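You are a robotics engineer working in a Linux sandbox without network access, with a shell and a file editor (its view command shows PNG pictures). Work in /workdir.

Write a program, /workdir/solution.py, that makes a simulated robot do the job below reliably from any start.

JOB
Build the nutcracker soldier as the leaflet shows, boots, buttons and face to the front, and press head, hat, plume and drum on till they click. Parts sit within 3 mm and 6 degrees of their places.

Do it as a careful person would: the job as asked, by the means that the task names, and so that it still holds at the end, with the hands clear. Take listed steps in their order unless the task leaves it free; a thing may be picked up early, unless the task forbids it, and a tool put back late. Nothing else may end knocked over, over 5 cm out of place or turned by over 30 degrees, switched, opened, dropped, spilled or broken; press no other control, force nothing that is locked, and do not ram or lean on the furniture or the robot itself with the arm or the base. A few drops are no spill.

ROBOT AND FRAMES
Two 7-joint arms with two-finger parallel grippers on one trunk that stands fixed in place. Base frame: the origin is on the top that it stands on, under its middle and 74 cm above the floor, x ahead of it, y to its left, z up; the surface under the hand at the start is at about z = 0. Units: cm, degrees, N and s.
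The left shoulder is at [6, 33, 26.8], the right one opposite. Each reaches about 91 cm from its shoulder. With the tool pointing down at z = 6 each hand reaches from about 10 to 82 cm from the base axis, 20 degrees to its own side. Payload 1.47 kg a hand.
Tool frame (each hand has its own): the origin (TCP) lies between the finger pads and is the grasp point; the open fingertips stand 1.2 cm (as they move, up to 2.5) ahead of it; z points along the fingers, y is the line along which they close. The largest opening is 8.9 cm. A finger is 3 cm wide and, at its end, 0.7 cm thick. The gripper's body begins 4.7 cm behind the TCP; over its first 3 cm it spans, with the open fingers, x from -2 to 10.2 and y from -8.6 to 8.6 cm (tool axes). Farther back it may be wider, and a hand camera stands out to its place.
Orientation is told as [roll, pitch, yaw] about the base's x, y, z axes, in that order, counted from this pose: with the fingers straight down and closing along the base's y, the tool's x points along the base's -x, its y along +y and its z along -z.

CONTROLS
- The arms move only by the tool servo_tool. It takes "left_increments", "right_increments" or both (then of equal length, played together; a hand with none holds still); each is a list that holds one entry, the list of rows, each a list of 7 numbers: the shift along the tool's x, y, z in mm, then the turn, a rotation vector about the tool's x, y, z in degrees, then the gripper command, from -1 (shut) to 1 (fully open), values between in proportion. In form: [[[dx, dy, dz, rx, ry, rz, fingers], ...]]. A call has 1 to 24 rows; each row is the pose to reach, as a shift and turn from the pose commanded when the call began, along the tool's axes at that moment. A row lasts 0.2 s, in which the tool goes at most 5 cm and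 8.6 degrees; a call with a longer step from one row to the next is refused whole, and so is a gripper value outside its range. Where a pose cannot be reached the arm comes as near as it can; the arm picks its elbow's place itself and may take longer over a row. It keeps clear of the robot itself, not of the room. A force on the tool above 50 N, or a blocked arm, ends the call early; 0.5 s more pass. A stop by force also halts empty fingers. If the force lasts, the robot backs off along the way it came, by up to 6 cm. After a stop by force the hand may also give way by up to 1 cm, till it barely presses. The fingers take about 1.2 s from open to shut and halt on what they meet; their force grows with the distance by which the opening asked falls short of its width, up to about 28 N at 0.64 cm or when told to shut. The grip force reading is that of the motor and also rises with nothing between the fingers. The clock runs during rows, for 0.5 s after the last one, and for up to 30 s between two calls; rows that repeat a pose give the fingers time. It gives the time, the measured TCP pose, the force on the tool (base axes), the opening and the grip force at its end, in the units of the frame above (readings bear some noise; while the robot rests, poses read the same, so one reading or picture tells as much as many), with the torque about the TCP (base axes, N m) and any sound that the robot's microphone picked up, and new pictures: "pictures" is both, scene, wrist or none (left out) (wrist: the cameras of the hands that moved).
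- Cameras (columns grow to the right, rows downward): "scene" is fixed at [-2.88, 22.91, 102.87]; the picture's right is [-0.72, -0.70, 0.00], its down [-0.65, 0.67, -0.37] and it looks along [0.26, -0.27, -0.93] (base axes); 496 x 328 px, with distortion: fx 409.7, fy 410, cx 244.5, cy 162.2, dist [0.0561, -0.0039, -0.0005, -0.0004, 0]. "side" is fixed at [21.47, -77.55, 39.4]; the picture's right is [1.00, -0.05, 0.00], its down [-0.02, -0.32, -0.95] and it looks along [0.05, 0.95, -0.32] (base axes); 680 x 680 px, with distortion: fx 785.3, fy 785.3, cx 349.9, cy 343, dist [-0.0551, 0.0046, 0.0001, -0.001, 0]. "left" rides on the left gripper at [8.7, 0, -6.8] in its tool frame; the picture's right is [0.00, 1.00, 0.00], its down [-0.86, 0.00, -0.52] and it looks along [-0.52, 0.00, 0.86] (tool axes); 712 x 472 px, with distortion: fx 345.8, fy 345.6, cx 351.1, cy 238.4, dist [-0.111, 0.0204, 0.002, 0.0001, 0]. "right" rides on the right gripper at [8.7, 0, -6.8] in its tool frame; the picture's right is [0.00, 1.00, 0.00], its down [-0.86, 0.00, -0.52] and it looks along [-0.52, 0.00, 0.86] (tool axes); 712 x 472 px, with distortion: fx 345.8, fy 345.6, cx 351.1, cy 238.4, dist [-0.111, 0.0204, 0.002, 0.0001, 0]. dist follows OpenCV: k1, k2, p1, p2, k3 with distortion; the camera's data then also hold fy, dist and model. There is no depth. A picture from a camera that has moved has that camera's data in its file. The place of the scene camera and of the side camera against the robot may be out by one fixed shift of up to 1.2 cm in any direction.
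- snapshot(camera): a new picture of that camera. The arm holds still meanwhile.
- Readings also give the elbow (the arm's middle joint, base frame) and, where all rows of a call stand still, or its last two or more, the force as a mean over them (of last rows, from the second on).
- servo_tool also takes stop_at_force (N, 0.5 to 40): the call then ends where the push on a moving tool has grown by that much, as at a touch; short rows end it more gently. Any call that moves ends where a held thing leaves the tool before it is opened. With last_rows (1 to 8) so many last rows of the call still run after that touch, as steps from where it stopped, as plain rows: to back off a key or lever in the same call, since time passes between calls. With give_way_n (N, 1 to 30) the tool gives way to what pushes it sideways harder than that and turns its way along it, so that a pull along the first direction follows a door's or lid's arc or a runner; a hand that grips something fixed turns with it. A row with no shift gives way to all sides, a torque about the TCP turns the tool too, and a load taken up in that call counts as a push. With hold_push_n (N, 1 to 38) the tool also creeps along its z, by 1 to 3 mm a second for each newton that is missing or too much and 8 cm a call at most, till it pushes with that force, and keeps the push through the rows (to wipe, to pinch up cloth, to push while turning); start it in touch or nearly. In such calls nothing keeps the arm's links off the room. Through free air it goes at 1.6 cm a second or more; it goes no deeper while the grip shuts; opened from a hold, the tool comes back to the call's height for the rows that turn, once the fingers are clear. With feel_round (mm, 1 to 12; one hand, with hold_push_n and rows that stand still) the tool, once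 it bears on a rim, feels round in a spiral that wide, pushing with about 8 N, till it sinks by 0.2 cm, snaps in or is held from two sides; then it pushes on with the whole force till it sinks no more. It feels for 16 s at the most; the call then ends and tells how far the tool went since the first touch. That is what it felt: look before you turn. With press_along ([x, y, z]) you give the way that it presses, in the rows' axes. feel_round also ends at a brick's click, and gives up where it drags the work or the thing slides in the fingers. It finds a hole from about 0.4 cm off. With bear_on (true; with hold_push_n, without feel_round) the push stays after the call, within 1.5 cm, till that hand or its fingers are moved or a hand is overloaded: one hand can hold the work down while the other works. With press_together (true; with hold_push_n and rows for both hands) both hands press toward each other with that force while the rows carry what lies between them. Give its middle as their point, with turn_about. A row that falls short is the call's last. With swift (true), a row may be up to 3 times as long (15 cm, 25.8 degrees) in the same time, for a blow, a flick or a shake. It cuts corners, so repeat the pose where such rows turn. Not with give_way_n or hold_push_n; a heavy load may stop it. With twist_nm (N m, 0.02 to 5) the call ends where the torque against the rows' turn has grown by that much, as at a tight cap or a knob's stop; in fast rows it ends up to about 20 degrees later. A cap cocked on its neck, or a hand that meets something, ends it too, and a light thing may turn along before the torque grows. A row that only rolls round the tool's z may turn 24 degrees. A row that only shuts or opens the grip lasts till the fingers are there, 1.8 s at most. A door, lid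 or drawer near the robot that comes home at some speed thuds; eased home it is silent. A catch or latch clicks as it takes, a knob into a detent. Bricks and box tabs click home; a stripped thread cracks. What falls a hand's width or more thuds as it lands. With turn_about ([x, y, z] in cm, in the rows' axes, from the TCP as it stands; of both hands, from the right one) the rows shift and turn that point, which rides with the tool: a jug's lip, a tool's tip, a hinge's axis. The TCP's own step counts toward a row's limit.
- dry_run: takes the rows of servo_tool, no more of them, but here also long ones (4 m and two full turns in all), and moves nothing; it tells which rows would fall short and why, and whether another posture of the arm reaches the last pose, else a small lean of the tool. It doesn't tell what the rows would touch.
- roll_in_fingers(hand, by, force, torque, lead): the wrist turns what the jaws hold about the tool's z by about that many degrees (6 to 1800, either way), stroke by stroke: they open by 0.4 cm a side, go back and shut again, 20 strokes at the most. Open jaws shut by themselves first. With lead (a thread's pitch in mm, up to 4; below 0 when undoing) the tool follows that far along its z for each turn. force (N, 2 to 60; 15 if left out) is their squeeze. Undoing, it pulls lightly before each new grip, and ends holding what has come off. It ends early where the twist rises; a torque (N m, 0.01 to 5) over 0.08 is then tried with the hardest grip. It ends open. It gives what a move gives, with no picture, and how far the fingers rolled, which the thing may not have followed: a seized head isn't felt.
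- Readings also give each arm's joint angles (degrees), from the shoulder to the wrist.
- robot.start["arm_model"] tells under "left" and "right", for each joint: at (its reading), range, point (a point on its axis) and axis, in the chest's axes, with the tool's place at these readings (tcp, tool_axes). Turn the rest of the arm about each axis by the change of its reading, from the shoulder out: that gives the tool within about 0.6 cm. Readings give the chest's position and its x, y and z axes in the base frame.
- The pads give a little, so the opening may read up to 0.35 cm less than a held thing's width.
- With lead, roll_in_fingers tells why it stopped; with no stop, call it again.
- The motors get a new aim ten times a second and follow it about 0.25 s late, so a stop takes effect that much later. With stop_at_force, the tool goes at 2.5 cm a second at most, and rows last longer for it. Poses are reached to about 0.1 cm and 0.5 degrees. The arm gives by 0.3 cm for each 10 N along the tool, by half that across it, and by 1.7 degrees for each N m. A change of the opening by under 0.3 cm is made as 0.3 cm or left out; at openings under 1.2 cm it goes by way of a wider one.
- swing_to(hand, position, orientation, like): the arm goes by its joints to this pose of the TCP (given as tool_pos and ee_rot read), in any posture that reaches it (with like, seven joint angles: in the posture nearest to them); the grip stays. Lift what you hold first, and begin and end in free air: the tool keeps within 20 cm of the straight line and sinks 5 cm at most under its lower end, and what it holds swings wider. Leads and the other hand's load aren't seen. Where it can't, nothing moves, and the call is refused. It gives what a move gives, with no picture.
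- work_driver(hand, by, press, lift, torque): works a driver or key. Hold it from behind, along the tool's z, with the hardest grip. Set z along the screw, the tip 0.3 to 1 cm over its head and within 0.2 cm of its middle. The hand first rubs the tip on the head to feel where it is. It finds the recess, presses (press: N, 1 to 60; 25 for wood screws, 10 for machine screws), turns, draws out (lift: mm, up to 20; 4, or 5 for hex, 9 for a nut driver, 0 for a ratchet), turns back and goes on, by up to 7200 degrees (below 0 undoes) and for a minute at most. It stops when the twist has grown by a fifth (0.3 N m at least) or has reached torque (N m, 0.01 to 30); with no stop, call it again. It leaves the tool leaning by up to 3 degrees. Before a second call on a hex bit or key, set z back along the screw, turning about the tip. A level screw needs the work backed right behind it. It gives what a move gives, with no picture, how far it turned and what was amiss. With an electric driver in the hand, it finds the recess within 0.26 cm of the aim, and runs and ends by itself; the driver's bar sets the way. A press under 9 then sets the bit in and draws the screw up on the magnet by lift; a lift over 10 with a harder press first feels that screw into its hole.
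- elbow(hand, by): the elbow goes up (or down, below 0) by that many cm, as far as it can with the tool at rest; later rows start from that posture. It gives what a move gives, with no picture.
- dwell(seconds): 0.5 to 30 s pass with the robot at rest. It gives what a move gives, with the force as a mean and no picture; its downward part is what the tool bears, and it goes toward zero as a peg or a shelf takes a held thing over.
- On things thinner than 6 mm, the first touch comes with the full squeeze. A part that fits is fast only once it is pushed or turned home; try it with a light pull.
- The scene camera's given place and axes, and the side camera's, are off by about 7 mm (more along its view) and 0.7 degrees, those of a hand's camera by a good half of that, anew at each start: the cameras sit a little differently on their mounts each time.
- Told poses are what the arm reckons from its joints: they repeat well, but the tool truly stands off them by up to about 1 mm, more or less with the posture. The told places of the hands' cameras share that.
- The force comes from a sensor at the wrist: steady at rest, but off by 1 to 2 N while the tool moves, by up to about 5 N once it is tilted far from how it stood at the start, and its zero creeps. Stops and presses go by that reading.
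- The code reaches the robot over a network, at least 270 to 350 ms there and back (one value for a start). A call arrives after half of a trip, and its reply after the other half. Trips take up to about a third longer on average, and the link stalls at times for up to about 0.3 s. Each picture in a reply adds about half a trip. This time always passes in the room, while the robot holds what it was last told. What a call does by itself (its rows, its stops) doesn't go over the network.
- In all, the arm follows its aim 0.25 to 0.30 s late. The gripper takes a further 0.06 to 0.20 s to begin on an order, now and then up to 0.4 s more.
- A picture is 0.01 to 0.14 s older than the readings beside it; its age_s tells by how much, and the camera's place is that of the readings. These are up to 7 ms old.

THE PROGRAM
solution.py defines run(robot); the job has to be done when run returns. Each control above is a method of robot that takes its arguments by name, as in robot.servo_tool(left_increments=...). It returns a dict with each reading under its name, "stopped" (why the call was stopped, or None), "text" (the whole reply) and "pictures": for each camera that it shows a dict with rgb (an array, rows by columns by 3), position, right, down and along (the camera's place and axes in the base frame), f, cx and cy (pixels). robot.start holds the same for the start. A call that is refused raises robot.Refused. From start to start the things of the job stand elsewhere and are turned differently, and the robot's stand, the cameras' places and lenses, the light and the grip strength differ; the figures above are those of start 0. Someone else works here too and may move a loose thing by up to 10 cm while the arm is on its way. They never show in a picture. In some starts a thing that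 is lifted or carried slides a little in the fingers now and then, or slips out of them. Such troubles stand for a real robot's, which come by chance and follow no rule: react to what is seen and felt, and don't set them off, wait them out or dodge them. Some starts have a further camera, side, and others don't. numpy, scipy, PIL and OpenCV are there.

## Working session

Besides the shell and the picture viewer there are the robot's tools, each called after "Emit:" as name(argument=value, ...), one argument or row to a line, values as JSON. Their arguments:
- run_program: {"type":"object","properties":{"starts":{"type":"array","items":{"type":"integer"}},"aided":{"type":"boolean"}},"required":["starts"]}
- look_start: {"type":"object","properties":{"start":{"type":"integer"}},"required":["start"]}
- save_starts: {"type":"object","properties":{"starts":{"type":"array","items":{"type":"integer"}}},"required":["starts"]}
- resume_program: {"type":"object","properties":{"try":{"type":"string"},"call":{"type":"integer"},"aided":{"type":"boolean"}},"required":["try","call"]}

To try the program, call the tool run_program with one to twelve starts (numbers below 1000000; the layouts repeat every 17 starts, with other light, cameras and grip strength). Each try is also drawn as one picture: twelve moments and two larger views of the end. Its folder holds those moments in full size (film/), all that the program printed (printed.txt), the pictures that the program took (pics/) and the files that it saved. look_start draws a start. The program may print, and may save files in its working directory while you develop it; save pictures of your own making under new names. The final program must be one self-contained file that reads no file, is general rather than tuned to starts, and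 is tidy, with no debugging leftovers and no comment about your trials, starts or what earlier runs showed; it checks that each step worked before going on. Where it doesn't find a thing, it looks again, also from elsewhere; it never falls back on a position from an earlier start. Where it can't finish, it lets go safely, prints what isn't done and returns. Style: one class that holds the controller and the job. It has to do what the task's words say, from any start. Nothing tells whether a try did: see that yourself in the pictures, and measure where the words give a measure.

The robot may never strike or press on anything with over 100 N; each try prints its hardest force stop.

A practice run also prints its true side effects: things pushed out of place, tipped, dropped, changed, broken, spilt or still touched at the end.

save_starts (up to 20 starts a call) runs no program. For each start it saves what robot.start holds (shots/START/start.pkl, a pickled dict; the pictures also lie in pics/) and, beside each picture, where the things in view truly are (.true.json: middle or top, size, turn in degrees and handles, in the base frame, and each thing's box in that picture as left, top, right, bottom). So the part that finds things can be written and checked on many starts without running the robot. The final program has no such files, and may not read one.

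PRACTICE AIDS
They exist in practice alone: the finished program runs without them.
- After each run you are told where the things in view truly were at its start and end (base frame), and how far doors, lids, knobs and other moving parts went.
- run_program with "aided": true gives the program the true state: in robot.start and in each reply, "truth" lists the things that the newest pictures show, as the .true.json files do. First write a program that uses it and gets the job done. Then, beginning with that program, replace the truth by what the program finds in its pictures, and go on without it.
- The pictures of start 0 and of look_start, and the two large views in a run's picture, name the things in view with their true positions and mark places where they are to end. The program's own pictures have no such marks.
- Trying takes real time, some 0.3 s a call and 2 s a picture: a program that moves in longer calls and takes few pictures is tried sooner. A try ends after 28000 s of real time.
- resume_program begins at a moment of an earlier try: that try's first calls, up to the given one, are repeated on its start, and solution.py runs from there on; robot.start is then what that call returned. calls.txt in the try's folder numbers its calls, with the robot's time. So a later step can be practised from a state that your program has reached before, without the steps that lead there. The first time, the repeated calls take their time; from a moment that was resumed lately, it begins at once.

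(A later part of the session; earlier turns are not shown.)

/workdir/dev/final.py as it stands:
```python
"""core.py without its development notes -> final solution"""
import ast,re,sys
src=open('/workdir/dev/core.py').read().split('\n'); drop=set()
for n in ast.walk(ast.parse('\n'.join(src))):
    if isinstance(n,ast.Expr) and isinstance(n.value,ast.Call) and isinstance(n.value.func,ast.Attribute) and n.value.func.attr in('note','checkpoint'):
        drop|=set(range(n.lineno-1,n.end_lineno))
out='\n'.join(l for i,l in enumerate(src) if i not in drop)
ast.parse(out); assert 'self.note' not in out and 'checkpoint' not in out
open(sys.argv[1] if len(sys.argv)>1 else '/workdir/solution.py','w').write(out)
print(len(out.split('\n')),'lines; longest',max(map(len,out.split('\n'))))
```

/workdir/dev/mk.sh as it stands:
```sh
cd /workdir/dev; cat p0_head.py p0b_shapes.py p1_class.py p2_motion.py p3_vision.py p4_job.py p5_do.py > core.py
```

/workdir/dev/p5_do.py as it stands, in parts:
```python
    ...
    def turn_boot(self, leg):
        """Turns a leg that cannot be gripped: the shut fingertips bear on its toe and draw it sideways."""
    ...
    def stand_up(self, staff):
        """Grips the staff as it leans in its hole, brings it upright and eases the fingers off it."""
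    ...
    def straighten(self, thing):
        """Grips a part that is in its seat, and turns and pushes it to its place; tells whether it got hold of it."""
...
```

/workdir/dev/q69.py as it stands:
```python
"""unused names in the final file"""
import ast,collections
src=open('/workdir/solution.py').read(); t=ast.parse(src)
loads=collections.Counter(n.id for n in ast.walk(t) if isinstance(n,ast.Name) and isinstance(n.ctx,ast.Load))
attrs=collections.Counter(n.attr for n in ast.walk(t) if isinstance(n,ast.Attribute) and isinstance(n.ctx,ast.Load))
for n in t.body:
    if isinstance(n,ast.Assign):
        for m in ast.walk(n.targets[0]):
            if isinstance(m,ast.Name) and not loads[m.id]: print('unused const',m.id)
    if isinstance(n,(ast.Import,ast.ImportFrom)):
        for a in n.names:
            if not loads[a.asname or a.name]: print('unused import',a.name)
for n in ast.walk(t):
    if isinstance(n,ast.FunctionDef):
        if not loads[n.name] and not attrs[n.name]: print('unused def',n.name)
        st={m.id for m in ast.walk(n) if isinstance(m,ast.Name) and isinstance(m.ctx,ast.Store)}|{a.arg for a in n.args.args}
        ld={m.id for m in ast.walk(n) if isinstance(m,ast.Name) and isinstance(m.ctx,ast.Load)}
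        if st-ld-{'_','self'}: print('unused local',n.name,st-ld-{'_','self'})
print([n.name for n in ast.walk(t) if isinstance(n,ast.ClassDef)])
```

```bash
cd /workdir/dev; export OMP_NUM_THREADS=1 OPENBLAS_NUM_THREADS=1; grep -h -A9 " nudge " ../runs/042_*/notes.txt | grep "nudge \|audit .* arm\|reach .*arm" | cut -c1-110 | head -70; cat > q77.py <<'E'
import glob,re
for d in sorted(glob.glob('/workdir/runs/0[23]*')):
    try: t=open(d+'/notes.txt').read()
    except: continue
    if 'drum audit' not in t: continue
    s={}
    for m in re.finditer(r'audit (\w+) leg \S+ \[.*?\] t \S+ s (\S+)',t): s.setdefault(m[1],[]).append(float(m[2]))
    n=len(re.findall(r'arm straighten \d',t))
    if n or max(abs(v[-1]) for v in s.values())>3.5: print(d[-13:],'regrips',n,'nudges',t.count(' nudge '),{k:v[-4:] for k,v in s.items()})
E
python q77.py; ls -d ../runs/0[23]*/notes.txt | wc -l
```

```text
381 1186 one arm nudge 0.17 -0.09
381 1186 one arm reach one arm 205 left -2.4 121
394 1221 one arm audit one arm 0.93 [ 0.01 -0.01 -0.04] t 1.1 s -0.0 0.23
396 1228 next audit one arm 0.85 [ 0.   -0.   -0.03] t 2.2 s -0.0 0.37
325 1016 one arm nudge 0.17 0.09
325 1016 one arm reach one arm 92 left -2.5 45
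335 1043 one arm audit one arm 0.95 [ 0.01 -0.01 -0.03] t 1.6 s 0.0 0.27
337 1049 next audit one arm 0.98 [ 0.01 -0.02 -0.04] t 1.9 s 0.0 0.31
460 1370 one arm nudge 0.17 0.04
460 1370 one arm reach one arm 30 right -2.1 56
472 1404 one arm audit one arm 0.94 [-0.    0.05 -0.02] t 1.7 s -0.0 0.40
474 1410 other arm nudge 0.18 0.00
474 1410 other arm reach other arm 61 right -2.3 55
486 1438 other arm audit other arm 0.95 [ 0.01 -0.02 -0.03] t 0.5 s 0.0 0.13
380 1150 other arm nudge 0.18 0.04
380 1150 other arm reach other arm 38 left -2.5 30
392 1184 other arm audit other arm 0.93 [-0.    0.02 -0.04] t 0.3 s -0.0 0.15
364 1148 one arm nudge 0.28 -0.01
364 1148 one arm reach one arm 151 right -2.4 144
376 1179 one arm audit one arm 0.92 [ 0.03  0.03 -0.04] t 6.8 s -0.1 1.13
387 1210 one arm audit one arm 0.89 [ 0.   -0.01 -0.01] t 0.2 s 0.0 0.07
387 1210 other arm nudge 0.28 0.08
387 1210 other arm reach other arm 57 right -2.5 45
395 1235 other arm audit other arm 0.96 [ 0.    0.   -0.03] t 1.9 s -0.0 0.32
397 1241 next audit one arm 0.95 [ 0.   -0.   -0.01] t 0.5 s 0.0 0.09
250 750 other arm nudge 0.16 0.08
250 750 other arm reach other arm 139 left -2.6 200
258 771 other arm audit other arm 0.98 [ 0.01 -0.02 -0.05] t 1.5 s -0.0 0.25
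260 778 next audit one arm 0.92 [ 0.14 -0.   -0.03] t 1.8 s 0.0 0.48
280 859 one arm nudge 0.17 0.07
280 859 one arm reach one arm 259 left -2.5 102
288 884 one arm audit one arm 0.99 [ 0.01  0.01 -0.03] t 2.0 s -0.0 0.33
290 890 next audit one arm 0.92 [ 0.01 -0.   -0.  ] t 1.6 s 0.0 0.26
300 923 other arm nudge 0.16 0.15
300 923 other arm reach other arm 80 left -2.5 81
308 944 other arm audit other arm 0.95 [ 0.01 -0.02 -0.07] t 1.8 s -0.0 0.30
310 951 next audit one arm 0.93 [ 0.01 -0.01 -0.01] t 1.7 s 0.0 0.28
301 892 one arm nudge 0.19 0.00
301 892 one arm reach one arm 26 right -2.5 10
309 916 one arm audit one arm 0.96 [ 0.   -0.07 -0.  ] t 1.4 s 0.0 0.24
309 916 other arm nudge 0.20 0.06
309 916 other arm reach other arm 177 right -2.5 63
317 939 other arm audit other arm 0.93 [-0.01 -0.02  0.02] t 3.7 s 0.0 0.62
329 972 other arm audit other arm 0.90 [-0.02 -0.01 -0.  ] t 1.0 s -0.0 0.20
026_start1004 regrips 0 nudges 0 {'one': [-3.9, -4.8, -3.9, -4.1], 'other': [1.2, 3.0, 1.8, 1.6]}
026_start1009 regrips 0 nudges 0 {'one': [1.9, -0.2, 0.8, 1.4], 'other': [0.8, 2.0, 1.2, 4.7]}
/030_start112 regrips 0 nudges 0 {'one': [-5.8, 0.4, 0.7, 1.9], 'other': [-5.6, -9.0, -8.1, -5.0]}
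/031_start103 regrips 2 nudges 24 {'one': [-2.4, -2.7, -1.9, -2.6], 'other': [-1.8, -4.4, 3.0, -2.9]}
/031_start106 regrips 1 nudges 3 {'one': [1.0, 1.0, 1.8, 1.8], 'other': [-0.9, -2.2, -1.5, -0.7]}
/031_start108 regrips 1 nudges 13 {'one': [1.0, -3.2, 2.0, 1.5], 'other': [-0.4, 1.4, 0.0, -0.7]}
/031_start112 regrips 2 nudges 18 {'one': [0.3, -0.1, 0.1, 0.6], 'other': [-1.0, -1.8, -1.2, -2.7]}
/033_start123 regrips 1 nudges 8 {'one': [-1.2, -2.3, -0.9, -1.9], 'other': [-1.4, -1.4, 1.1, -0.1]}
036_start1017 regrips 0 nudges 1 {'other': [1.3, -3.0, -3.8, -4.0], 'one': [-1.2, 0.4, 0.3, -0.1]}
036_start1022 regrips 1 nudges 11 {'other': [0.4, 0.2, 0.5, 0.8], 'one': [-0.1, -0.6, -0.5, -0.6]}
107
```

```bash
cd /workdir/dev; grep -n "turn_boot\|BOOT" p*.py; ls; wc -l p*.py ../solution.py
```

```text
p0b_shapes.py:227:BOOT = (4, 0)
p5_do.py:362:    def turn_boot(self, leg):
p5_do.py:376:            along = BOOT[1] * Z + (1 - BOOT[1]) * -self.aim[hand][2, :3]
p5_do.py:377:            self.servo(hand, rows, pictures="none", hold_push_n=float(max(BOOT[0] - rest @ self.aim[hand][:3, :3] @ along, 1)),
p5_do.py:428:                self.turn_boot(thing)
__pycache__
au.py
bak.sh
c1.py
c2.py
c3.py
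c4.py
cal0.pkl
cal14.pkl
cal15.pkl
cal16.pkl
cal2.pkl
cal3.pkl
cal4.pkl
cal9.pkl
chk.py
core.py
dev.py
dims.py
e.py
e1.py
e10.py
e11.py
e12.py
e13.py
e14.py
e15.py
e16.py
e17.py
e18.py
e2.py
e3.py
e4.py
e5.py
e6.py
e7.py
e8.py
e9.py
e_.py
ed.py
ex.py
fb.py
final.py
final_023.py
final_035.py
final_037.py
full.py
lay0.pkl
lay1.pkl
lay10.pkl
lay11.pkl
lay12.pkl
lay13.pkl
lay14.pkl
lay15.pkl
lay16.pkl
lay2.pkl
lay3.pkl
lay4.pkl
lay5.pkl
lay6.pkl
lay8.pkl
lay9.pkl
layouts.pkl
lg.py
mem.py
mem2.py
mk.sh
mont.py
notes.txt
o0.txt
o1
o1.txt
o2
p0_head.py
p0b_shapes.py
p1_class.py
p2_motion.py
p3_vision.py
p4_job.py
p5_do.py
q1.py
q10.py
q11.py
q12.py
q13.py
q14.py
q15.py
q16.py
q17.py
q18.py
q19.py
q2.py
q20.py
q21.py
q22.py
q23.py
q24.py
q25.py
q26.py
q27.py
q28.py
q29.py
q3.py
q30.py
q31.py
q32.py
q33.py
q34.py
q35.py
q36.py
q37.py
q38.py
q39.py
q4.py
q40.py
q41.py
q42.py
q43.py
q44.py
q45.py
q46.py
q47.py
q48.py
q49.py
q5.py
q50.py
q51.py
q52.py
q53.py
q54.py
q55.py
q56.py
q57.py
q58.py
q59.py
q6.py
q60.py
q61.py
q62.py
q63.py
q64.py
q65.py
q66.py
q67.py
q68.py
q69.py
q7.py
q70.py
q71.py
q72.py
q73.py
q74.py
q75.py
q76.py
q77.py
q8.py
q9.py
res.py
resume.txt
rows.pkl
rows2.pkl
rp.py
shapes0.py
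st.py
stub.py
survey.py
surveys.pkl
sv.py
t1.py
t10.py
t11.py
t12.py
t13.py
t14.py
t15.py
t16.py
t17.py
t2.py
t3.py
t4.py
t5.py
t6.py
t7.py
t8.py
t9.py
te.py
tm.py
tour.py
tp.py
tq.py
tq2.py
tq3.py
tr.py
tr2.py
truth.py
tt.py
tv.py
tva.sh
vis0.py
x1.py
x2.py
x20.py
x21.py
x3.py
   278 p0_head.py
   479 p0b_shapes.py
    23 p1_class.py
   415 p2_motion.py
   327 p3_vision.py
   385 p4_job.py
   613 p5_do.py
  2462 ../solution.py
  4982 total
```

```bash
cd /workdir/dev; cat p5_do.py
```

```text
    # ---------------------------------------------------------------------------- taking

    def start_of(self, hand, paths, costs):
        """Goes to the start of the best of these paths, for a picture; gives its index or None."""
        self.park(OTHER[hand])
        plan = self.cheapest(hand, paths, costs, self.carried_balls(hand), self.robot_balls(OTHER[hand]))
        return plan.index if plan and self.travel(hand, plan, "wrist") else None

    def back_off(self, hand, distance):
        self.move(hand, [self.aim[hand] @ shift(z=-distance)], pace=1.0)

    def take(self, thing, plan):
        """Grips a part as planned; tells whether it is in the hand."""
        hand, width, planned = plan.hand, thing.shape.width, thing.pose @ plan.grasp
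        thing.gape = plan.gape
        self.set_fingers(hand, width + thing.gape)
        if self.start_of(hand, self.pick_paths(thing, planned[None]), np.zeros(1)) is None:
            self.failures.append((hand, planned))
            return False
        self.inspect(thing, self.observe(hand))
        distance, angle = gap(planned, thing.pose @ plan.grasp)
        self.note('inspect', '%.2f %.1f' % (distance, angle), [t.name for t in self.lost_things()])
        if self.lost_things() or distance > 0.4 or angle > 6:
            return False
        path = self.pick_paths(thing, (thing.pose @ plan.grasp)[None])[0]
        self.move(hand, path[1:3], pace=2.5, pictures="wrist")
        if self.arrived(hand, path[2]):
            thing.lost = not thing.seat and self.has_moved(thing, self.picture(hand))
            if thing.lost:
                self.note('moved late')
                self.back_off(hand, 4.0)
                return False
            untouched = self.move(hand, path[3:4], pace=0.5, stop_at_force=6)
            if untouched and self.arrived(hand, path[3]):
                self.set_fingers(hand, 0.0)
                if -0.45 < self.opening(hand) - width < 0.3:
                    thing.hand, thing.gripped, thing.views, thing.studied = hand, width, [], False
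                    thing.grip = thing.taken = self.centred(thing)
                    return True
                self.set_fingers(hand, width + thing.gape)
                untouched = False
            thing.lost = not (untouched or thing.seat)
            self.move(hand, path[1:2], pace=1.0)
        self.note('take failed', self.opening(hand))
        self.failures.append((hand, planned))
        return False

    def centred(self, thing):
        """A part's place in the hand once the fingers have pushed its axis to their middle."""
        into_tool = inverse(self.tool(thing.hand))
        found = into_tool @ self.held(thing).frame
        axis = unit(found[:3, 2] * [1, 0, 1])
        wanted = frame(np.cross(Y, axis), Y, axis, found[:3, 3] * [1, 0, 1])
        return wanted @ inverse(found) @ into_tool @ thing.pose

    def let_go(self, thing, pose):
        """Opens the hand that holds a part, which then stands at this pose, and draws back."""
        hand, thing.hand = thing.hand, None
        self.shift_stack(thing, pose)
        if thing.kind == "staff":
            self.set_fingers(hand, thing.shape.width + EASING)
        self.set_fingers(hand, thing.shape.width + RELEASE)
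        self.back_off(hand, 6.0)

    # --------------------------------------------------------------------------- placing

    def deviation(self, part, seat):
        """How a part is off a seat: the shift of its joint, its tilt and its spin."""
        joint = shift(z=part.shape.joint)
        off = inverse(self.goal(seat) @ joint) @ part.pose @ joint
        return off[:3, 3], angle_between(off[:3, 2], Z), np.degrees(np.arctan2(off[1, 0], off[0, 0]))

    def sits_in(self, part, seat):
        away, tilt, _ = self.deviation(part, seat)
        return np.linalg.norm(away) < seat.depth - 0.45 and tilt < 25

    def short_of(self, part, seat):
        """How far a part still is from home, along its joint."""
        joint = (0, 0, part.shape.joint)
        return self.way_out(seat) @ (transform(part.pose, joint) - transform(self.goal(seat), joint))

    def carry_to(self, thing, seats):
        """Carries a held part to over the handiest of the seats; gives it and the part's turn in it."""
        hand, options, paths, costs = thing.hand, [], [], []
        for seat in seats:
            twirls = spins(Z, AZIMUTHS if seat.any_spin or (thing.shape.turns_freely and seat.base) else [0])
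            tools = self.goal(seat) @ twirls @ inverse(thing.grip)
            options += [(seat, twirl) for twirl in twirls]
            paths += list(self.place_paths(seat, tools))
            costs += list(self.tightness(tools, thing, RELEASE, 0.0))
        index = self.start_of(hand, np.array(paths), np.array(costs)) if options else None
        return None if index is None or not thing.hand else options[index]

    def line_up(self, thing, seat, twirl, offset):
        """Brings a held part just before its seat by sight; gives the tool's pose for it at home."""
        hand = thing.hand
        for look in range(4):
            view = self.observe(hand)
            self.check_grip(thing, view)
            seen = not seat.base or self.check_base(seat, view)
            home = moved_by(self.goal(seat) @ twirl @ inverse(thing.grip), offset)
            hover = self.place_paths(seat, home[None])[0, 1]
            self.note('line', seen, untwist(inverse(self.goal(seat) @ twirl) @ thing.pose), untwist(inverse(thing.taken) @ thing.grip))
            if not seen or self.tightness(home, thing, RELEASE, -0.1) == np.inf:
                return None
            distance, angle = gap(self.aim[hand], hover)
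            if look and distance < 0.07 and angle < 1.5:
                break
            if not (self.move(hand, [hover], pace=0.6, pictures="wrist", stop_at_force=5) and thing.hand):
                return None
        return home

    def lower_in(self, thing, seat, home):
        """Lowers a held part into its joint, and stirs it where it meets the rim; tells whether it went in."""
        hand, rim, rest = thing.hand, max(seat.depth - 0.3, 0.5), self.force(thing.hand)
        self.move(hand, [moved_by(home, (seat.depth - 0.45) * Z)], pace=0.15, stop_at_force=3)
        self.note('in', untwist(inverse(home) @ self.tool(hand)), '%.2f' % self.short_of(thing, seat))
        if thing.hand and rim < self.short_of(thing, seat) < seat.depth + 0.2:
            self.servo(hand, moved_by([self.aim[hand]] * len(STIRRING), STIRRING), pictures="none",
                       hold_push_n=max(3 + float(rest[2]), 1), press_along=(-self.aim[hand][2, :3]).tolist())
            self.note('stirred', '%.2f' % self.short_of(thing, seat))
        if not thing.hand or self.short_of(thing, seat) > rim:
            return False
        for force in (4, 4, 5, 6):
            self.move(hand, [moved_by(home, -0.1 * Z)], pace=0.15, stop_at_force=force)
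            self.note('home', '%.2f' % self.short_of(thing, seat))
            if not thing.hand or self.short_of(thing, seat) < 0.7:
                return bool(thing.hand)
        return False

    def slide_in(self, thing, seat, home):
        """Slides an arm's peg into the coat, watching that the figure does not give way instead.

        Tells whether it went in far enough to hold. Pulling a tight peg out again would lift the coat.
        """
        hand, coat, way = thing.hand, self.things[seat.base], self.way_out(seat)
        upright, foot = coat.pose, self.things["plinth"].pose @ shift(0, 0.8, PLINTH_TOP)
        leaning = Record(things=[coat], frame=foot, slack=(0.05, 0.05, 0.02, 0.5, 2.0, 0.1))
        for left in (1.2, 0.8, 0.35, -0.1):
            self.move(hand, [moved_by(home, left * way)], pace=0.15, pictures="wrist", stop_at_force=5)
            if not thing.hand:
                break
            view = self.picture(hand)
            self.backdrop([view])
            self.fit([leaning], [view], (20, 10, 4, 2))
            short = self.short_of(thing, seat)
            self.note('slide', left, '%.2f' % short, untwist(inverse(upright) @ coat.pose), self.force(hand))
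            if short - left > 0.33:
                break
        coat.pose = upright
        if thing.hand and 0.2 < short < 0.75:
            self.move(hand, [moved_by(home, short * way)], pace=0.15)
        return bool(thing.hand) and short < 0.75

    def press(self, hand, home, most):
        """Presses down, from a touch near the tool's home pose, till a click; tells if there was one."""
        snaps, rest = self.snaps, self.force(hand)
        for _ in range(9):
            offset = self.tool(hand)[:3, 3] - home[:3, 3]
            if self.snaps > snaps or self.force(hand)[2] - rest[2] > most or offset[2] < -0.8:
                break
            self.move(hand, [moved_by(self.aim[hand], [*(-0.7 * offset[:2]), -0.17])], pace=0.1)
            self.note('press', self.tool(hand)[:3, 3] - home[:3, 3], self.force(hand) - rest, self.state.get('heard'))
        self.move(hand, [moved_by(home, (self.tool(hand)[2, 3] - home[2, 3] + 0.05) * Z)], pace=0.3)
        return self.snaps > snaps

    def put(self, thing, seats):
        """Puts a held part into one of the seats and lets go; tells whether that worked."""
        hand, chosen = thing.hand, self.carry_to(thing, seats)
        if not chosen:
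            return False
        (seat, twirl), snaps = chosen, self.snaps
        sideways = thing.kind == "arm" and seat.base == "coat"
        for offset, spin in ARM_TRIES if sideways else PEG_TRIES:
            home = self.line_up(thing, seat, twirl @ turn(Z, spin), self.things["plinth"].pose[:3, :3] @ offset)
            if home is None:
                return False
            if (self.slide_in if sideways else self.lower_in)(thing, seat, home):
                break
            self.move(hand, self.place_paths(seat, home[None])[0, 1:2], pace=0.3, pictures="wrist")
            if not thing.hand:
                return False
        else:
            return False
        if seat.clicks and thing.shape.turns_freely and self.snaps == snaps:
            self.press(hand, home, 13)
        if not thing.hand:
            return False
        thing.clicked, short = seat.clicks and self.snaps > snaps, self.short_of(thing, seat)
        self.let_go(thing, moved_by(self.goal(seat) @ twirl, short * (short > 0.2) * self.way_out(seat)))
        if any(seat is each for each in STEPS[thing.kind]):
            thing.seat, thing.fault, thing.corrections = seat, 0.0, 0
        else:
            thing.lost = True
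        return True

    def set_down(self, thing):
        """Lowers a held part onto the table in the open, as it hangs, and lets go."""
        hand, balls = thing.hand, self.carried_balls(thing.hand)
        tools = spins(Z, AZIMUTHS) @ self.tool(hand)
        tools[:, :3, 3] = 0
        tools[:, 2, 3] = (balls[:, 3] - transform(tools, balls[:, :3])[..., 2]).max(-1)
        tools = np.reshape([spot @ tools for spot in self.open_spots(thing)], (-1, 4, 4))
        paths = np.stack([moved_by(tools, 3 * Z), moved_by(tools, 0.5 * Z)], 1)
        self.start_of(hand, paths, np.where(self.room(paths[:, 1], balls) > 0.2, 0.0, np.inf))
        height = (transform(self.tool(hand), balls[:, :3])[:, 2] - balls[:, 3]).min()
        self.move(hand, [moved_by(self.aim[hand], -(height + 0.3) * Z)], pace=0.4, stop_at_force=3)
        if thing.hand:
            self.let_go(thing, shift(*thing.pose[:2, 3]))
        thing.seat, thing.lost = None, True

    def empty_hands(self):
        """Fingers that have lost a part may have shut on its peg: then it is set down."""
        while self.dropped:
            hand, thing = self.dropped.pop()
            self.call("dwell", seconds=2.0)
            if self.opening(hand) > 0.4:
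                self.note('CAUGHT', thing.name, self.opening(hand))
                pads = transform(inverse(thing.grip), (0, 0, fingertip(0.8) - 1.2))
                thing.grip = thing.grip @ shift(z=pads[2] - thing.shape.height + 0.6)
                thing.hand, thing.gripped = hand, self.opening(hand)
                self.set_down(thing)

    def deliver(self, thing, seat):
        """Lifts a gripped part and puts it into a seat, or else down in a safe place."""
        hand = thing.hand
        self.move(hand, [moved_by(self.aim[hand], 4 * Z)], pace=1.0, pictures="wrist")
        if thing.hand:
            self.measure_grip(thing)
        for _ in range(2):
            if not thing.hand or self.put(thing, [seat]):
                return
            self.note('put failed')
            if thing.hand:
                print(f"The {thing.kind} did not go in.")
                self.move(hand, [moved_by(self.aim[hand], 1.5 * self.way_out(seat) + 3 * Z)], pace=1.0)
                self.audit(self.things["plinth"])
                self.recover()
        self.failures.append((hand, self.goal(seat) @ inverse(thing.grip)))
        if thing.hand and not self.put(thing, self.stands(thing)) and thing.hand:
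            self.set_down(thing)
        if not thing.hand and self.recover():
            self.audit(self.things["plinth"])

    def reach_for(self, thing, paths, costs, opening, least=0.15):
        """Takes the handier hand, with this opening, along the best of these paths (n, 3, 4, 4) to
        its second pose, from which on it may touch the thing; gives the plan, or None.

        The hand keeps at least so much room from all other things.
        """
        balls = hand_balls(opening)
        room = self.room(paths[:, 1], balls)
        paths, costs, room = paths[room > 0.15], costs[room > 0.15], room[room > 0.15]
        if not len(paths):
            return None
        for tools in densify(paths[:, 1::-1], 1.5, 15.0).swapaxes(0, 1):
            clear = room > 0.15
            room[clear] = np.minimum(room[clear], self.room(tools[clear], balls))
        for tools in densify(paths, 1.5, 15.0).swapaxes(0, 1):
            clear = room > 0.15
            others = self.room(tools[clear], balls, [thing.name])
            room[clear] = np.minimum(room[clear], others) * (others > least)
        costs = np.where(room > 0.15, costs - room, np.inf)
        plans = [self.cheapest(hand, paths, costs, balls, self.parked_balls(OTHER[hand])) for hand in HANDS]
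        plan = min(filter(None, plans), key=lambda each: each.cost + self.parked(each.hand), default=None)
        self.note('reach', thing.name, np.isfinite(costs).sum(), plan and (plan.hand, round(plan.cost, 1), plan.index))
        if not plan or plan.cost > MARGINAL - 5:
            return None
        self.set_fingers(plan.hand, opening)
        if self.start_of(plan.hand, plan.path[None], np.zeros(1)) is None:
            return None
        return plan if self.move(plan.hand, plan.path[1:2], pace=1.0, stop_at_force=4) else None

    def pushes(self, thing):
        """The level shifts by which a part can slide, each with a cost that falls with the room it gains."""
        balls = self.load_balls(thing, thing.pose)
< truncated lines 277-334 >
...naps = plan.hand, self.snaps
            self.move(hand, plan.path[2:], pace=0.15, stop_at_force=3)
            thing.clicked = self.snaps > snaps or self.press(hand, plan.path[2], 30)
            self.shift_stack(thing, moved_by(thing.pose, -thing.clicked * self.short_of(thing, thing.seat) * Z))
            self.back_off(hand, 5.0)

    def nudge(self, arm):
        """Pushes an arm's shoulder home, or else its hand under the shoulder, with an edge of the shut fingertips.

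        They meet a shoulder where it has sagged to and lead it onto the line of its hole, lest the peg jam.
        """
        goal, radius, away = self.goal(arm.seat), arm.shape.width / 2, self.deviation(arm, arm.seat)[0]
        spot, swung = goal @ shift(radius - 0.1, 0, arm.shape.joint), transform(inverse(goal) @ arm.pose, Z)[1]
        if away[0] < 0.5 * abs(swung):
            spot, away = goal @ turn(Z, np.copysign(90, swung)) @ shift(radius, 0, 1.0), abs(swung) * X
        self.note('nudge', '%.2f %.2f' % (self.short_of(arm, arm.seat), swung))
        choices = np.array(list(product(range(-90, 91, 15), range(30, 91, 15), range(0, 360, 90))))
        tools = np.array([spot @ turn(X, lean) @ turn(Y, slant) @ shift((0.7 if roll % 180 else 1.5) * (slant < 90))
                          @ turn(Z, roll) @ TOOL_DOWN @ shift(z=-fingertip(0.0)) for lean, slant, roll in choices])
        before = moved_by(tools, spot[:3, :3] @ (away + 0.6 * X))
        paths = np.stack([before @ shift(z=-4.0), before, tools], 1)
        plan = self.reach_for(arm, paths, 2.0 * (choices[:, 1] < 45), 0.0)
        if plan:
            steps = np.array([away, 0.6 * away * X, (0, 0, 0)]) @ spot[:3, :3].T
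            self.move(plan.hand, moved_by([plan.path[2]] * 3, steps), pace=0.1, stop_at_force=4)
            self.move(plan.hand, plan.path[1:2], pace=0.1)
            self.back_off(plan.hand, 4.0)

    def turn_boot(self, leg):
        """Turns a leg that cannot be gripped: the shut fingertips bear on its toe and draw it sideways."""
        choices = np.array(list(product(range(-45, 46, 15), (42, 50, 58), (-0.8, 0, 0.8), (0, 180))))
        tools = np.array([leg.pose @ shift(0.9 * np.sign(heading), -2.1, 2.4) @ turn(Z, heading) @ turn(X, slant)
                          @ shift(aside) @ turn(Z, roll) @ TOOL_DOWN @ shift(z=-fingertip(0.0))
                          for heading, slant, aside, roll in choices])
        paths = np.stack([tools @ shift(z=-5.0), tools @ shift(z=-0.6), tools], 1)
        plan = self.reach_for(leg, paths, np.abs(choices[:, 0]) / 40, 0.0)
        if plan:
            hand, rest = plan.hand, self.force(plan.hand)
            draw = -2.1 * np.radians(self.deviation(leg, leg.seat)[2]) * leg.pose[:3, 0]
            self.move(hand, plan.path[2:], pace=0.1, stop_at_force=3)
            self.note('boot', choices[plan.index % len(choices)], untwist(inverse(plan.path[2]) @ self.tool(hand)), self.force(hand) - rest)
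            rows = moved_by([self.aim[hand]] * 16, np.outer(np.linspace(-1, 1, 16).clip(0), draw))
            along = BOOT[1] * Z + (1 - BOOT[1]) * -self.aim[hand][2, :3]
            self.servo(hand, rows, pictures="none", hold_push_n=float(max(BOOT[0] - rest @ self.aim[hand][:3, :3] @ along, 1)),
                       press_along=along.tolist())
            self.note('drawn', untwist(inverse(plan.path[2]) @ self.tool(hand)), self.force(hand) - rest)
            self.move(hand, [self.aim[hand] @ shift(z=-1.0), plan.path[0]], pace=1.0)

    def stand_up(self, staff):
        """Grips the staff as it leans in its hole, brings it upright and eases the fingers off it."""
        upright = self.goal(staff.seat) @ turn(Z, self.deviation(staff, staff.seat)[2])
        choices = np.array([(height, side * slant, azimuth) for (height, slant), side, azimuth
                            in product(STAFF_HOLDS, (-1, 1), AZIMUTHS)])
        tools = np.array([staff.pose @ shift(z=height) @ turn(Z, azimuth) @ turn(Y, slant) @ TOOL_DOWN
                          @ shift(z=0.7 - fingertip(0.6)) for height, slant, azimuth in choices])
        paths = np.stack([tools @ shift(z=-6.0), tools, tools], 1)
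        for opening in (2.0, 1.5):
            plan = self.reach_for(staff, paths, -0.15 * choices[:, 0], opening, least=0.3)
            if plan:
                self.set_fingers(plan.hand, 0.0)
                self.note('standup', self.opening(plan.hand), np.round(plan.path[1][2, 2:], 2))
                self.move(plan.hand, [upright @ inverse(staff.pose) @ self.aim[plan.hand]], pace=0.1)
                self.set_fingers(plan.hand, self.opening(plan.hand) + EASING)
                self.set_fingers(plan.hand, opening)
                self.shift_stack(staff, upright)
                self.back_off(plan.hand, 6.0)
                return

    def straighten(self, thing):
        """Grips a part that is in its seat, and turns and pushes it to its place; tells whether it got hold of it."""
        thing.gape = RELEASE
        seat, plan = thing.seat, self.plan_transfer(thing, [thing.seat])
        self.note('straighten', plan and round(plan.cost, 1))
        if not (plan and (plan.cost < 5 or thing.fault > 1) and self.take(thing, plan)):
            return False
        twirl = turn(Z, self.deviation(thing, seat)[2] * thing.shape.turns_freely)
        pose = moved_by(self.goal(seat) @ twirl, seat.clicks * self.short_of(thing, seat) * Z)
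        home = moved_by(pose @ inverse(thing.grip), 0.07 * Z)
        self.move(plan.hand, [home], pace=0.3, stop_at_force=8)
        self.move(plan.hand, [moved_by(home, -0.15 * self.way_out(seat))], pace=0.15, stop_at_force=6)
        if thing.hand:
            self.let_go(thing, pose)
        return True

    def correct(self, thing):
        """Sets right what is amiss with a seated part. An arm that stands a little off is first just nudged."""
        short = self.short_of(thing, thing.seat)
        print(f"The {thing.kind} " + ("is not true yet." if self.crooked(thing) else "has not clicked yet."))
        if not self.crooked(thing):
            self.press_with_fingertips(thing)
        elif thing.kind == "staff" and short < 0.2:
            self.stand_up(thing)
        elif thing.kind != "arm":
            if not self.straighten(thing) and thing.kind == "leg":
                self.turn_boot(thing)
        elif (0.08 < short < 0.85 and thing.corrections % 3 < 2) or not self.straighten(thing):
            self.nudge(thing)

    # ------------------------------------------------------------------------- the job

    def audit(self, thing):
        """Looks at the figure from its front and measures a part, or for the plinth all parts.

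        A part in the hand hides too much, so then only the plinth is measured.
        """
        plinth = self.things["plinth"]
        whole, front = thing is plinth, np.degrees(np.arctan2(*plinth.pose[1::-1, 1]))
        target = transform(thing.pose, (0, 0, 10.0 if whole else min(thing.shape.height / 2, 2.5)))
        views = self.views_of(target, front + np.array([-25, 25]), 35, 27 if whole else 20)
        if not views:
            return
        self.backdrop(views)
        plinth.lost = self.fit([self.at_rest(plinth)], views, (8, 4, 2))[0] < 0.4
        for part in [] if plinth.lost or self.load(views[0].hand) else self.stack(plinth)[1:]:
            if part.seat and (whole or part is thing or (thing.seat and part.name == thing.seat.base)):
                self.measure(part, views)

    def best_fit(self, part, poses, views):
        """Fits a seated part from each of the poses and keeps the best; gives its share of edges found."""
        fits = []
        for pose in poses:
            self.shift_stack(part, pose)
            group = self.at_rest(part)
            fits.append((self.fit([group], views, (8, 4, 2))[0], group.score, part.pose))
        share, _, pose = max(fits, key=lambda each: each[1])
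        self.shift_stack(part, pose)
        return share

    def measure(self, part, views):
        """Finds what share of its tolerance a seated part is off its place, or that it has come out."""
        goal = self.goal(part.seat)
        share = self.best_fit(part, [part.pose, goal], views)
        if (share < 0.7 or part.kind == "staff") and not part.clicked:
            plain = part.pose
            askew = self.best_fit(part, [plain] + [goal @ off for off in ASKEW.get(part.kind, [])], views)
            if askew > 0.45:
                share = askew
            else:
                self.shift_stack(part, plain)
        if part.kind in ("leg", "head") and not part.clicked:
            share = self.find_spin(part, views, self.at_rest)
        gone = share < 0.45 and any(self.has_moved(part, view) for view in views)
        if not part.clicked and (gone or not self.sits_in(part, part.seat)):
            self.note('gone', part.name, share)
            print(f"The {part.kind} has come out of its seat.")
            for rider in self.stack(part):
                rider.seat, rider.clicked, rider.lost = None, False, True
            part.lost, part.views = share < 0.7, list(views)
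            return
        away, tilt, spin = self.deviation(part, part.seat)
        waits = part.seat.clicks and not part.clicked
        middle = transform(inverse(goal), self.middle(part)) - part.shape.height / 2 * Z
        part.fault = max(*np.linalg.norm(np.array([away, middle]) * [1, 1, not waits], axis=1) / 0.3,
                         np.hypot(tilt, spin * (not part.shape.turns_freely)) / 6)
        part.views = list(views) if self.needs_work(part) else []
        self.note('audit', part.name, '%.2f' % share, away, 't %.1f s %.1f' % (tilt, spin * (not part.shape.turns_freely)), '%.2f' % part.fault)
        if part.fault < 0.8 and not self.needs_work(part):
            self.shift_stack(part, goal @ turn(Z, spin))

    def crooked(self, part):
        """Whether a seated part is worth a correction. The parts that others are lined up with are
        set closely while they can still be reached, and so are the arms and the staff, which sag."""
        next_one, sags = {"leg": "coat", "coat": "head", "head": "hat"}.get(part.kind), part.kind in ("arm", "staff")
        close = 0.45 if next_one and not self.things[next_one].seat else 0.55 if sags else 0.8
        tries = 16 if sags else 7
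        return part.fault > (close if part.corrections < 3 else 0.8) and part.corrections < tries and not part.clicked

    def needs_work(self, part):
        return not part.seat or self.crooked(part) or (part.seat.clicks and not part.clicked and part.corrections < 10)

    def transfer(self, thing, seats):
        """Takes a loose part one step nearer to its seat."""
        plans = []
        for gape in (GAPE, NARROW_GAPE):
            if all(plan.cost > MARGINAL for plan in plans):
                thing.gape = gape
                plans += filter(None, [self.plan_step(thing, seats)])
        plan = min(plans, key=lambda each: each.cost - 6 * each.gape, default=None)
        self.note('plan', plan and (plan.gape, plan.hand, plan.seat.base, round(plan.cost, 1), untwist(plan.grasp)))
        if not plan:
            self.shove(thing)
            thing.lost = True
        elif self.take(thing, plan):
            self.deliver(thing, plan.seat)

    def work_on(self, thing, seats):
        """Does the next thing that this part needs."""
        if not thing.seat:
            if not thing.studied:
                self.study(thing)
            if not thing.lost:
                self.transfer(thing, seats)
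        else:
            self.correct(thing)
            thing.corrections += 1
        if thing.seat:
            self.audit(thing)

    def look_round(self):
        for hand in HANDS:
            self.move(hand, [moved_by(self.aim[hand], max(37 - self.aim[hand][2, 3], 0.1) * Z)])
        views = self.survey()
        self.find_all(views)
        for _ in range(3):
            if self.lost_things():
                views = []
            if not self.recover():
                return
            top = transform(self.things["plinth"].pose, (0, 0, PLINTH_TOP))
            for hand in HANDS:
                views += self.views_of(top, (0, 180), 80, 14, [hand]) + self.views_of(top, (45,), 35, 20, [hand])
            if not self.lost_things():
                break
        self.calibrate(views, (8, 4, 2, 2))
        self.note('mount', *[untwist(inverse(CAMERA_MOUNT) @ self.mount[hand]) for hand in HANDS])

    def pending(self):
        """The parts that need work, of the first step in the leaflet that has any."""
        parts = [thing for kind in STEPS for thing in self.things.values()
                 if thing.kind == kind and self.needs_work(thing)]
        return [part for part in parts if part.kind == parts[0].kind]

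    def next_part(self):
        """The part to work on next, with the seats it may take."""
        parts = self.pending()
        for part in parts:
            if part.seat:
                return part, [part.seat]
        return self.first_of(parts, self.free_seats(parts[0])) if parts else (None, [])

    def build(self):
        """Works through the leaflet. The whole figure is checked before the staff stands in
        the way of an arm, and at the end."""
        checked = False
        for _ in range(40):
            self.checkpoint('next')
            if not self.recover():
                return
            thing, seats = self.next_part()
            if not checked and (not thing or (thing.kind == "staff" and not thing.seat)):
                self.audit(self.things["plinth"])
                checked = True
                continue
            if not thing or not self.see_through(thing, seats):
                return
            checked = False

    def see_through(self, thing, seats):
        """Works on a part till it is done, or an earlier one needs work; tells whether the job can go on."""
        for _ in range(14):
            self.checkpoint(thing.name)
            self.work_on(thing, seats)
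            if thing.hand or not self.recover():
                return False
            if thing.name not in [part.name for part in self.pending()]:
                return True
        return bool(thing.seat)

    def finish(self):
        """Puts down what the hands still hold, takes them clear and tells how the job stands."""
        for hand in HANDS:
            if self.load(hand):
                self.set_down(self.load(hand))
            self.park(hand)
        undone = [thing.name for thing in self.things.values() if thing.kind in STEPS
                  and (not thing.seat or thing.fault > 1 or thing.clicked != thing.seat.clicks)]
        print("Not done: " + ", ".join(undone) if undone else "The soldier is built.")

    def do_job(self):
        try:
            self.look_round()
            self.build()
        except self.robot.Refused as refusal:
            print("A call was refused:", refusal)
        finally:
            self.finish()


def run(robot):
    Builder(robot).do_job()
```

```bash
cd /workdir/dev; cat ed.py; sed -n 220,232p p0b_shapes.py; cat > e19.py <<'EOF'
import re
s=open('p5_do.py').read()
a=s.index("    def turn_boot(self, leg):")
b=s.index("    def stand_up(self, staff):")
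s=s[:a]+s[b:]
old='''            if not self.straighten(thing) and thing.kind == "leg":
                self.turn_boot(thing)
'''
assert old in s
s=s.replace(old,"            self.straighten(thing)\n")
open('p5_do.py','w').write(s)
s=open('p0b_shapes.py').read()
assert "BOOT = (4, 0)\n" in s
s=s.replace("BOOT = (4, 0)\n","")
open('p0b_shapes.py','w').write(s)
EOF
python e19.py; sh mk.sh; python final.py; python q69.py; grep -n "turn_boot\|BOOT\|note(\|checkpoint" ../solution.py; diff final_037.py ../solution.py; sh bak.sh
```

```text
def sub(f,a,b,n=1):
    s=open(f).read(); assert a in s,(f,a); open(f,'w').write(s.replace(a,b,n))
def between(f,a,b,new):
    s=open(f).read(); i=s.index(a); j=s.index(b,i) if b else len(s); open(f,'w').write(s[:i]+new+s[j:])
TIPPED = [turn(Z, way) @ shift(z=0.035 * tilt) @ turn(X, tilt) @ turn(Z, -way)
          for way in range(0, 360, 45) for tilt in (12, 22, 32)]
ASKEW = {"head": TIPPED, "hat": TIPPED, "drum": TIPPED,
         "staff": [turn(Z, way) @ turn(X, 2.7) for way in range(0, 360, 60)],
         "arm": [shift(out, 0, 6 - 0.2 * out) @ turn(Y, 7 * out) @ turn(X, swing) @ shift(z=-6.0)
                 for out in (0, 0.45, 0.9) for swing in range(-21, 22, 7)]}
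STIRRING = np.array([0.055 * min(3, row, 22 - row) * turn(Z, 35 * row)[:3, 0] for row in range(1, 23)])
BOOT = (4, 0)
SLANTS = np.arange(-150, 151, 15)
AZIMUTHS = np.arange(0, 360, 15)


def grasp_choices(shape_, pose):
2468 lines; longest 120
unused local exposed {'row'}
unused def run
unused def __init__
['Builder']
767a768
>         self.came_by = dict(self.aim)
1097c1098
<         balls, untried = self.carried_balls(hand), list(product(range(3), (0.0, 0.6)))
---
>         balls, untried = self.carried_balls(hand), list(product(range(4), (0.0, 0.6)))
1104c1105
<         for _ in range(3):
---
>         for attempt in range(5):
1109c1110
<             firsts = np.array([here, here @ shift(z=-6.0), moved_by(here, 7 * (outward + Z))])
---
>             firsts = np.array([here, here @ shift(z=-6.0), moved_by(here, 7 * (outward + Z)), self.came_by[hand]])
1111,1113c1112,1116
<             best = int(np.argmin([fault(route) for route in routes]))
<             self.move(hand, routes[best])
<             del untried[best]
---
>             faults = np.array([fault(route) for route in routes]) + attempt * self.random.uniform(0, 0.1, len(routes))
>             if attempt > 2 and faults.min() > 3:
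>                 return
>             self.move(hand, routes[faults.argmin()])
>             del untried[faults.argmin()]
1161a1165
>         self.came_by[hand] = self.tool(hand)
2229c2233
<         choices = product(range(-90, 91, 15), range(45, 91, 15), range(0, 360, 90))
---
>         choices = np.array(list(product(range(-90, 91, 15), range(30, 91, 15), range(0, 360, 90))))
2233c2237,2238
<         plan = self.reach_for(arm, np.stack([before @ shift(z=-4.0), before, tools], 1), np.zeros(len(tools)), 0.0)
---
>         paths = np.stack([before @ shift(z=-4.0), before, tools], 1)
>         plan = self.reach_for(arm, paths, 2.0 * (choices[:, 1] < 45), 0.0)
```

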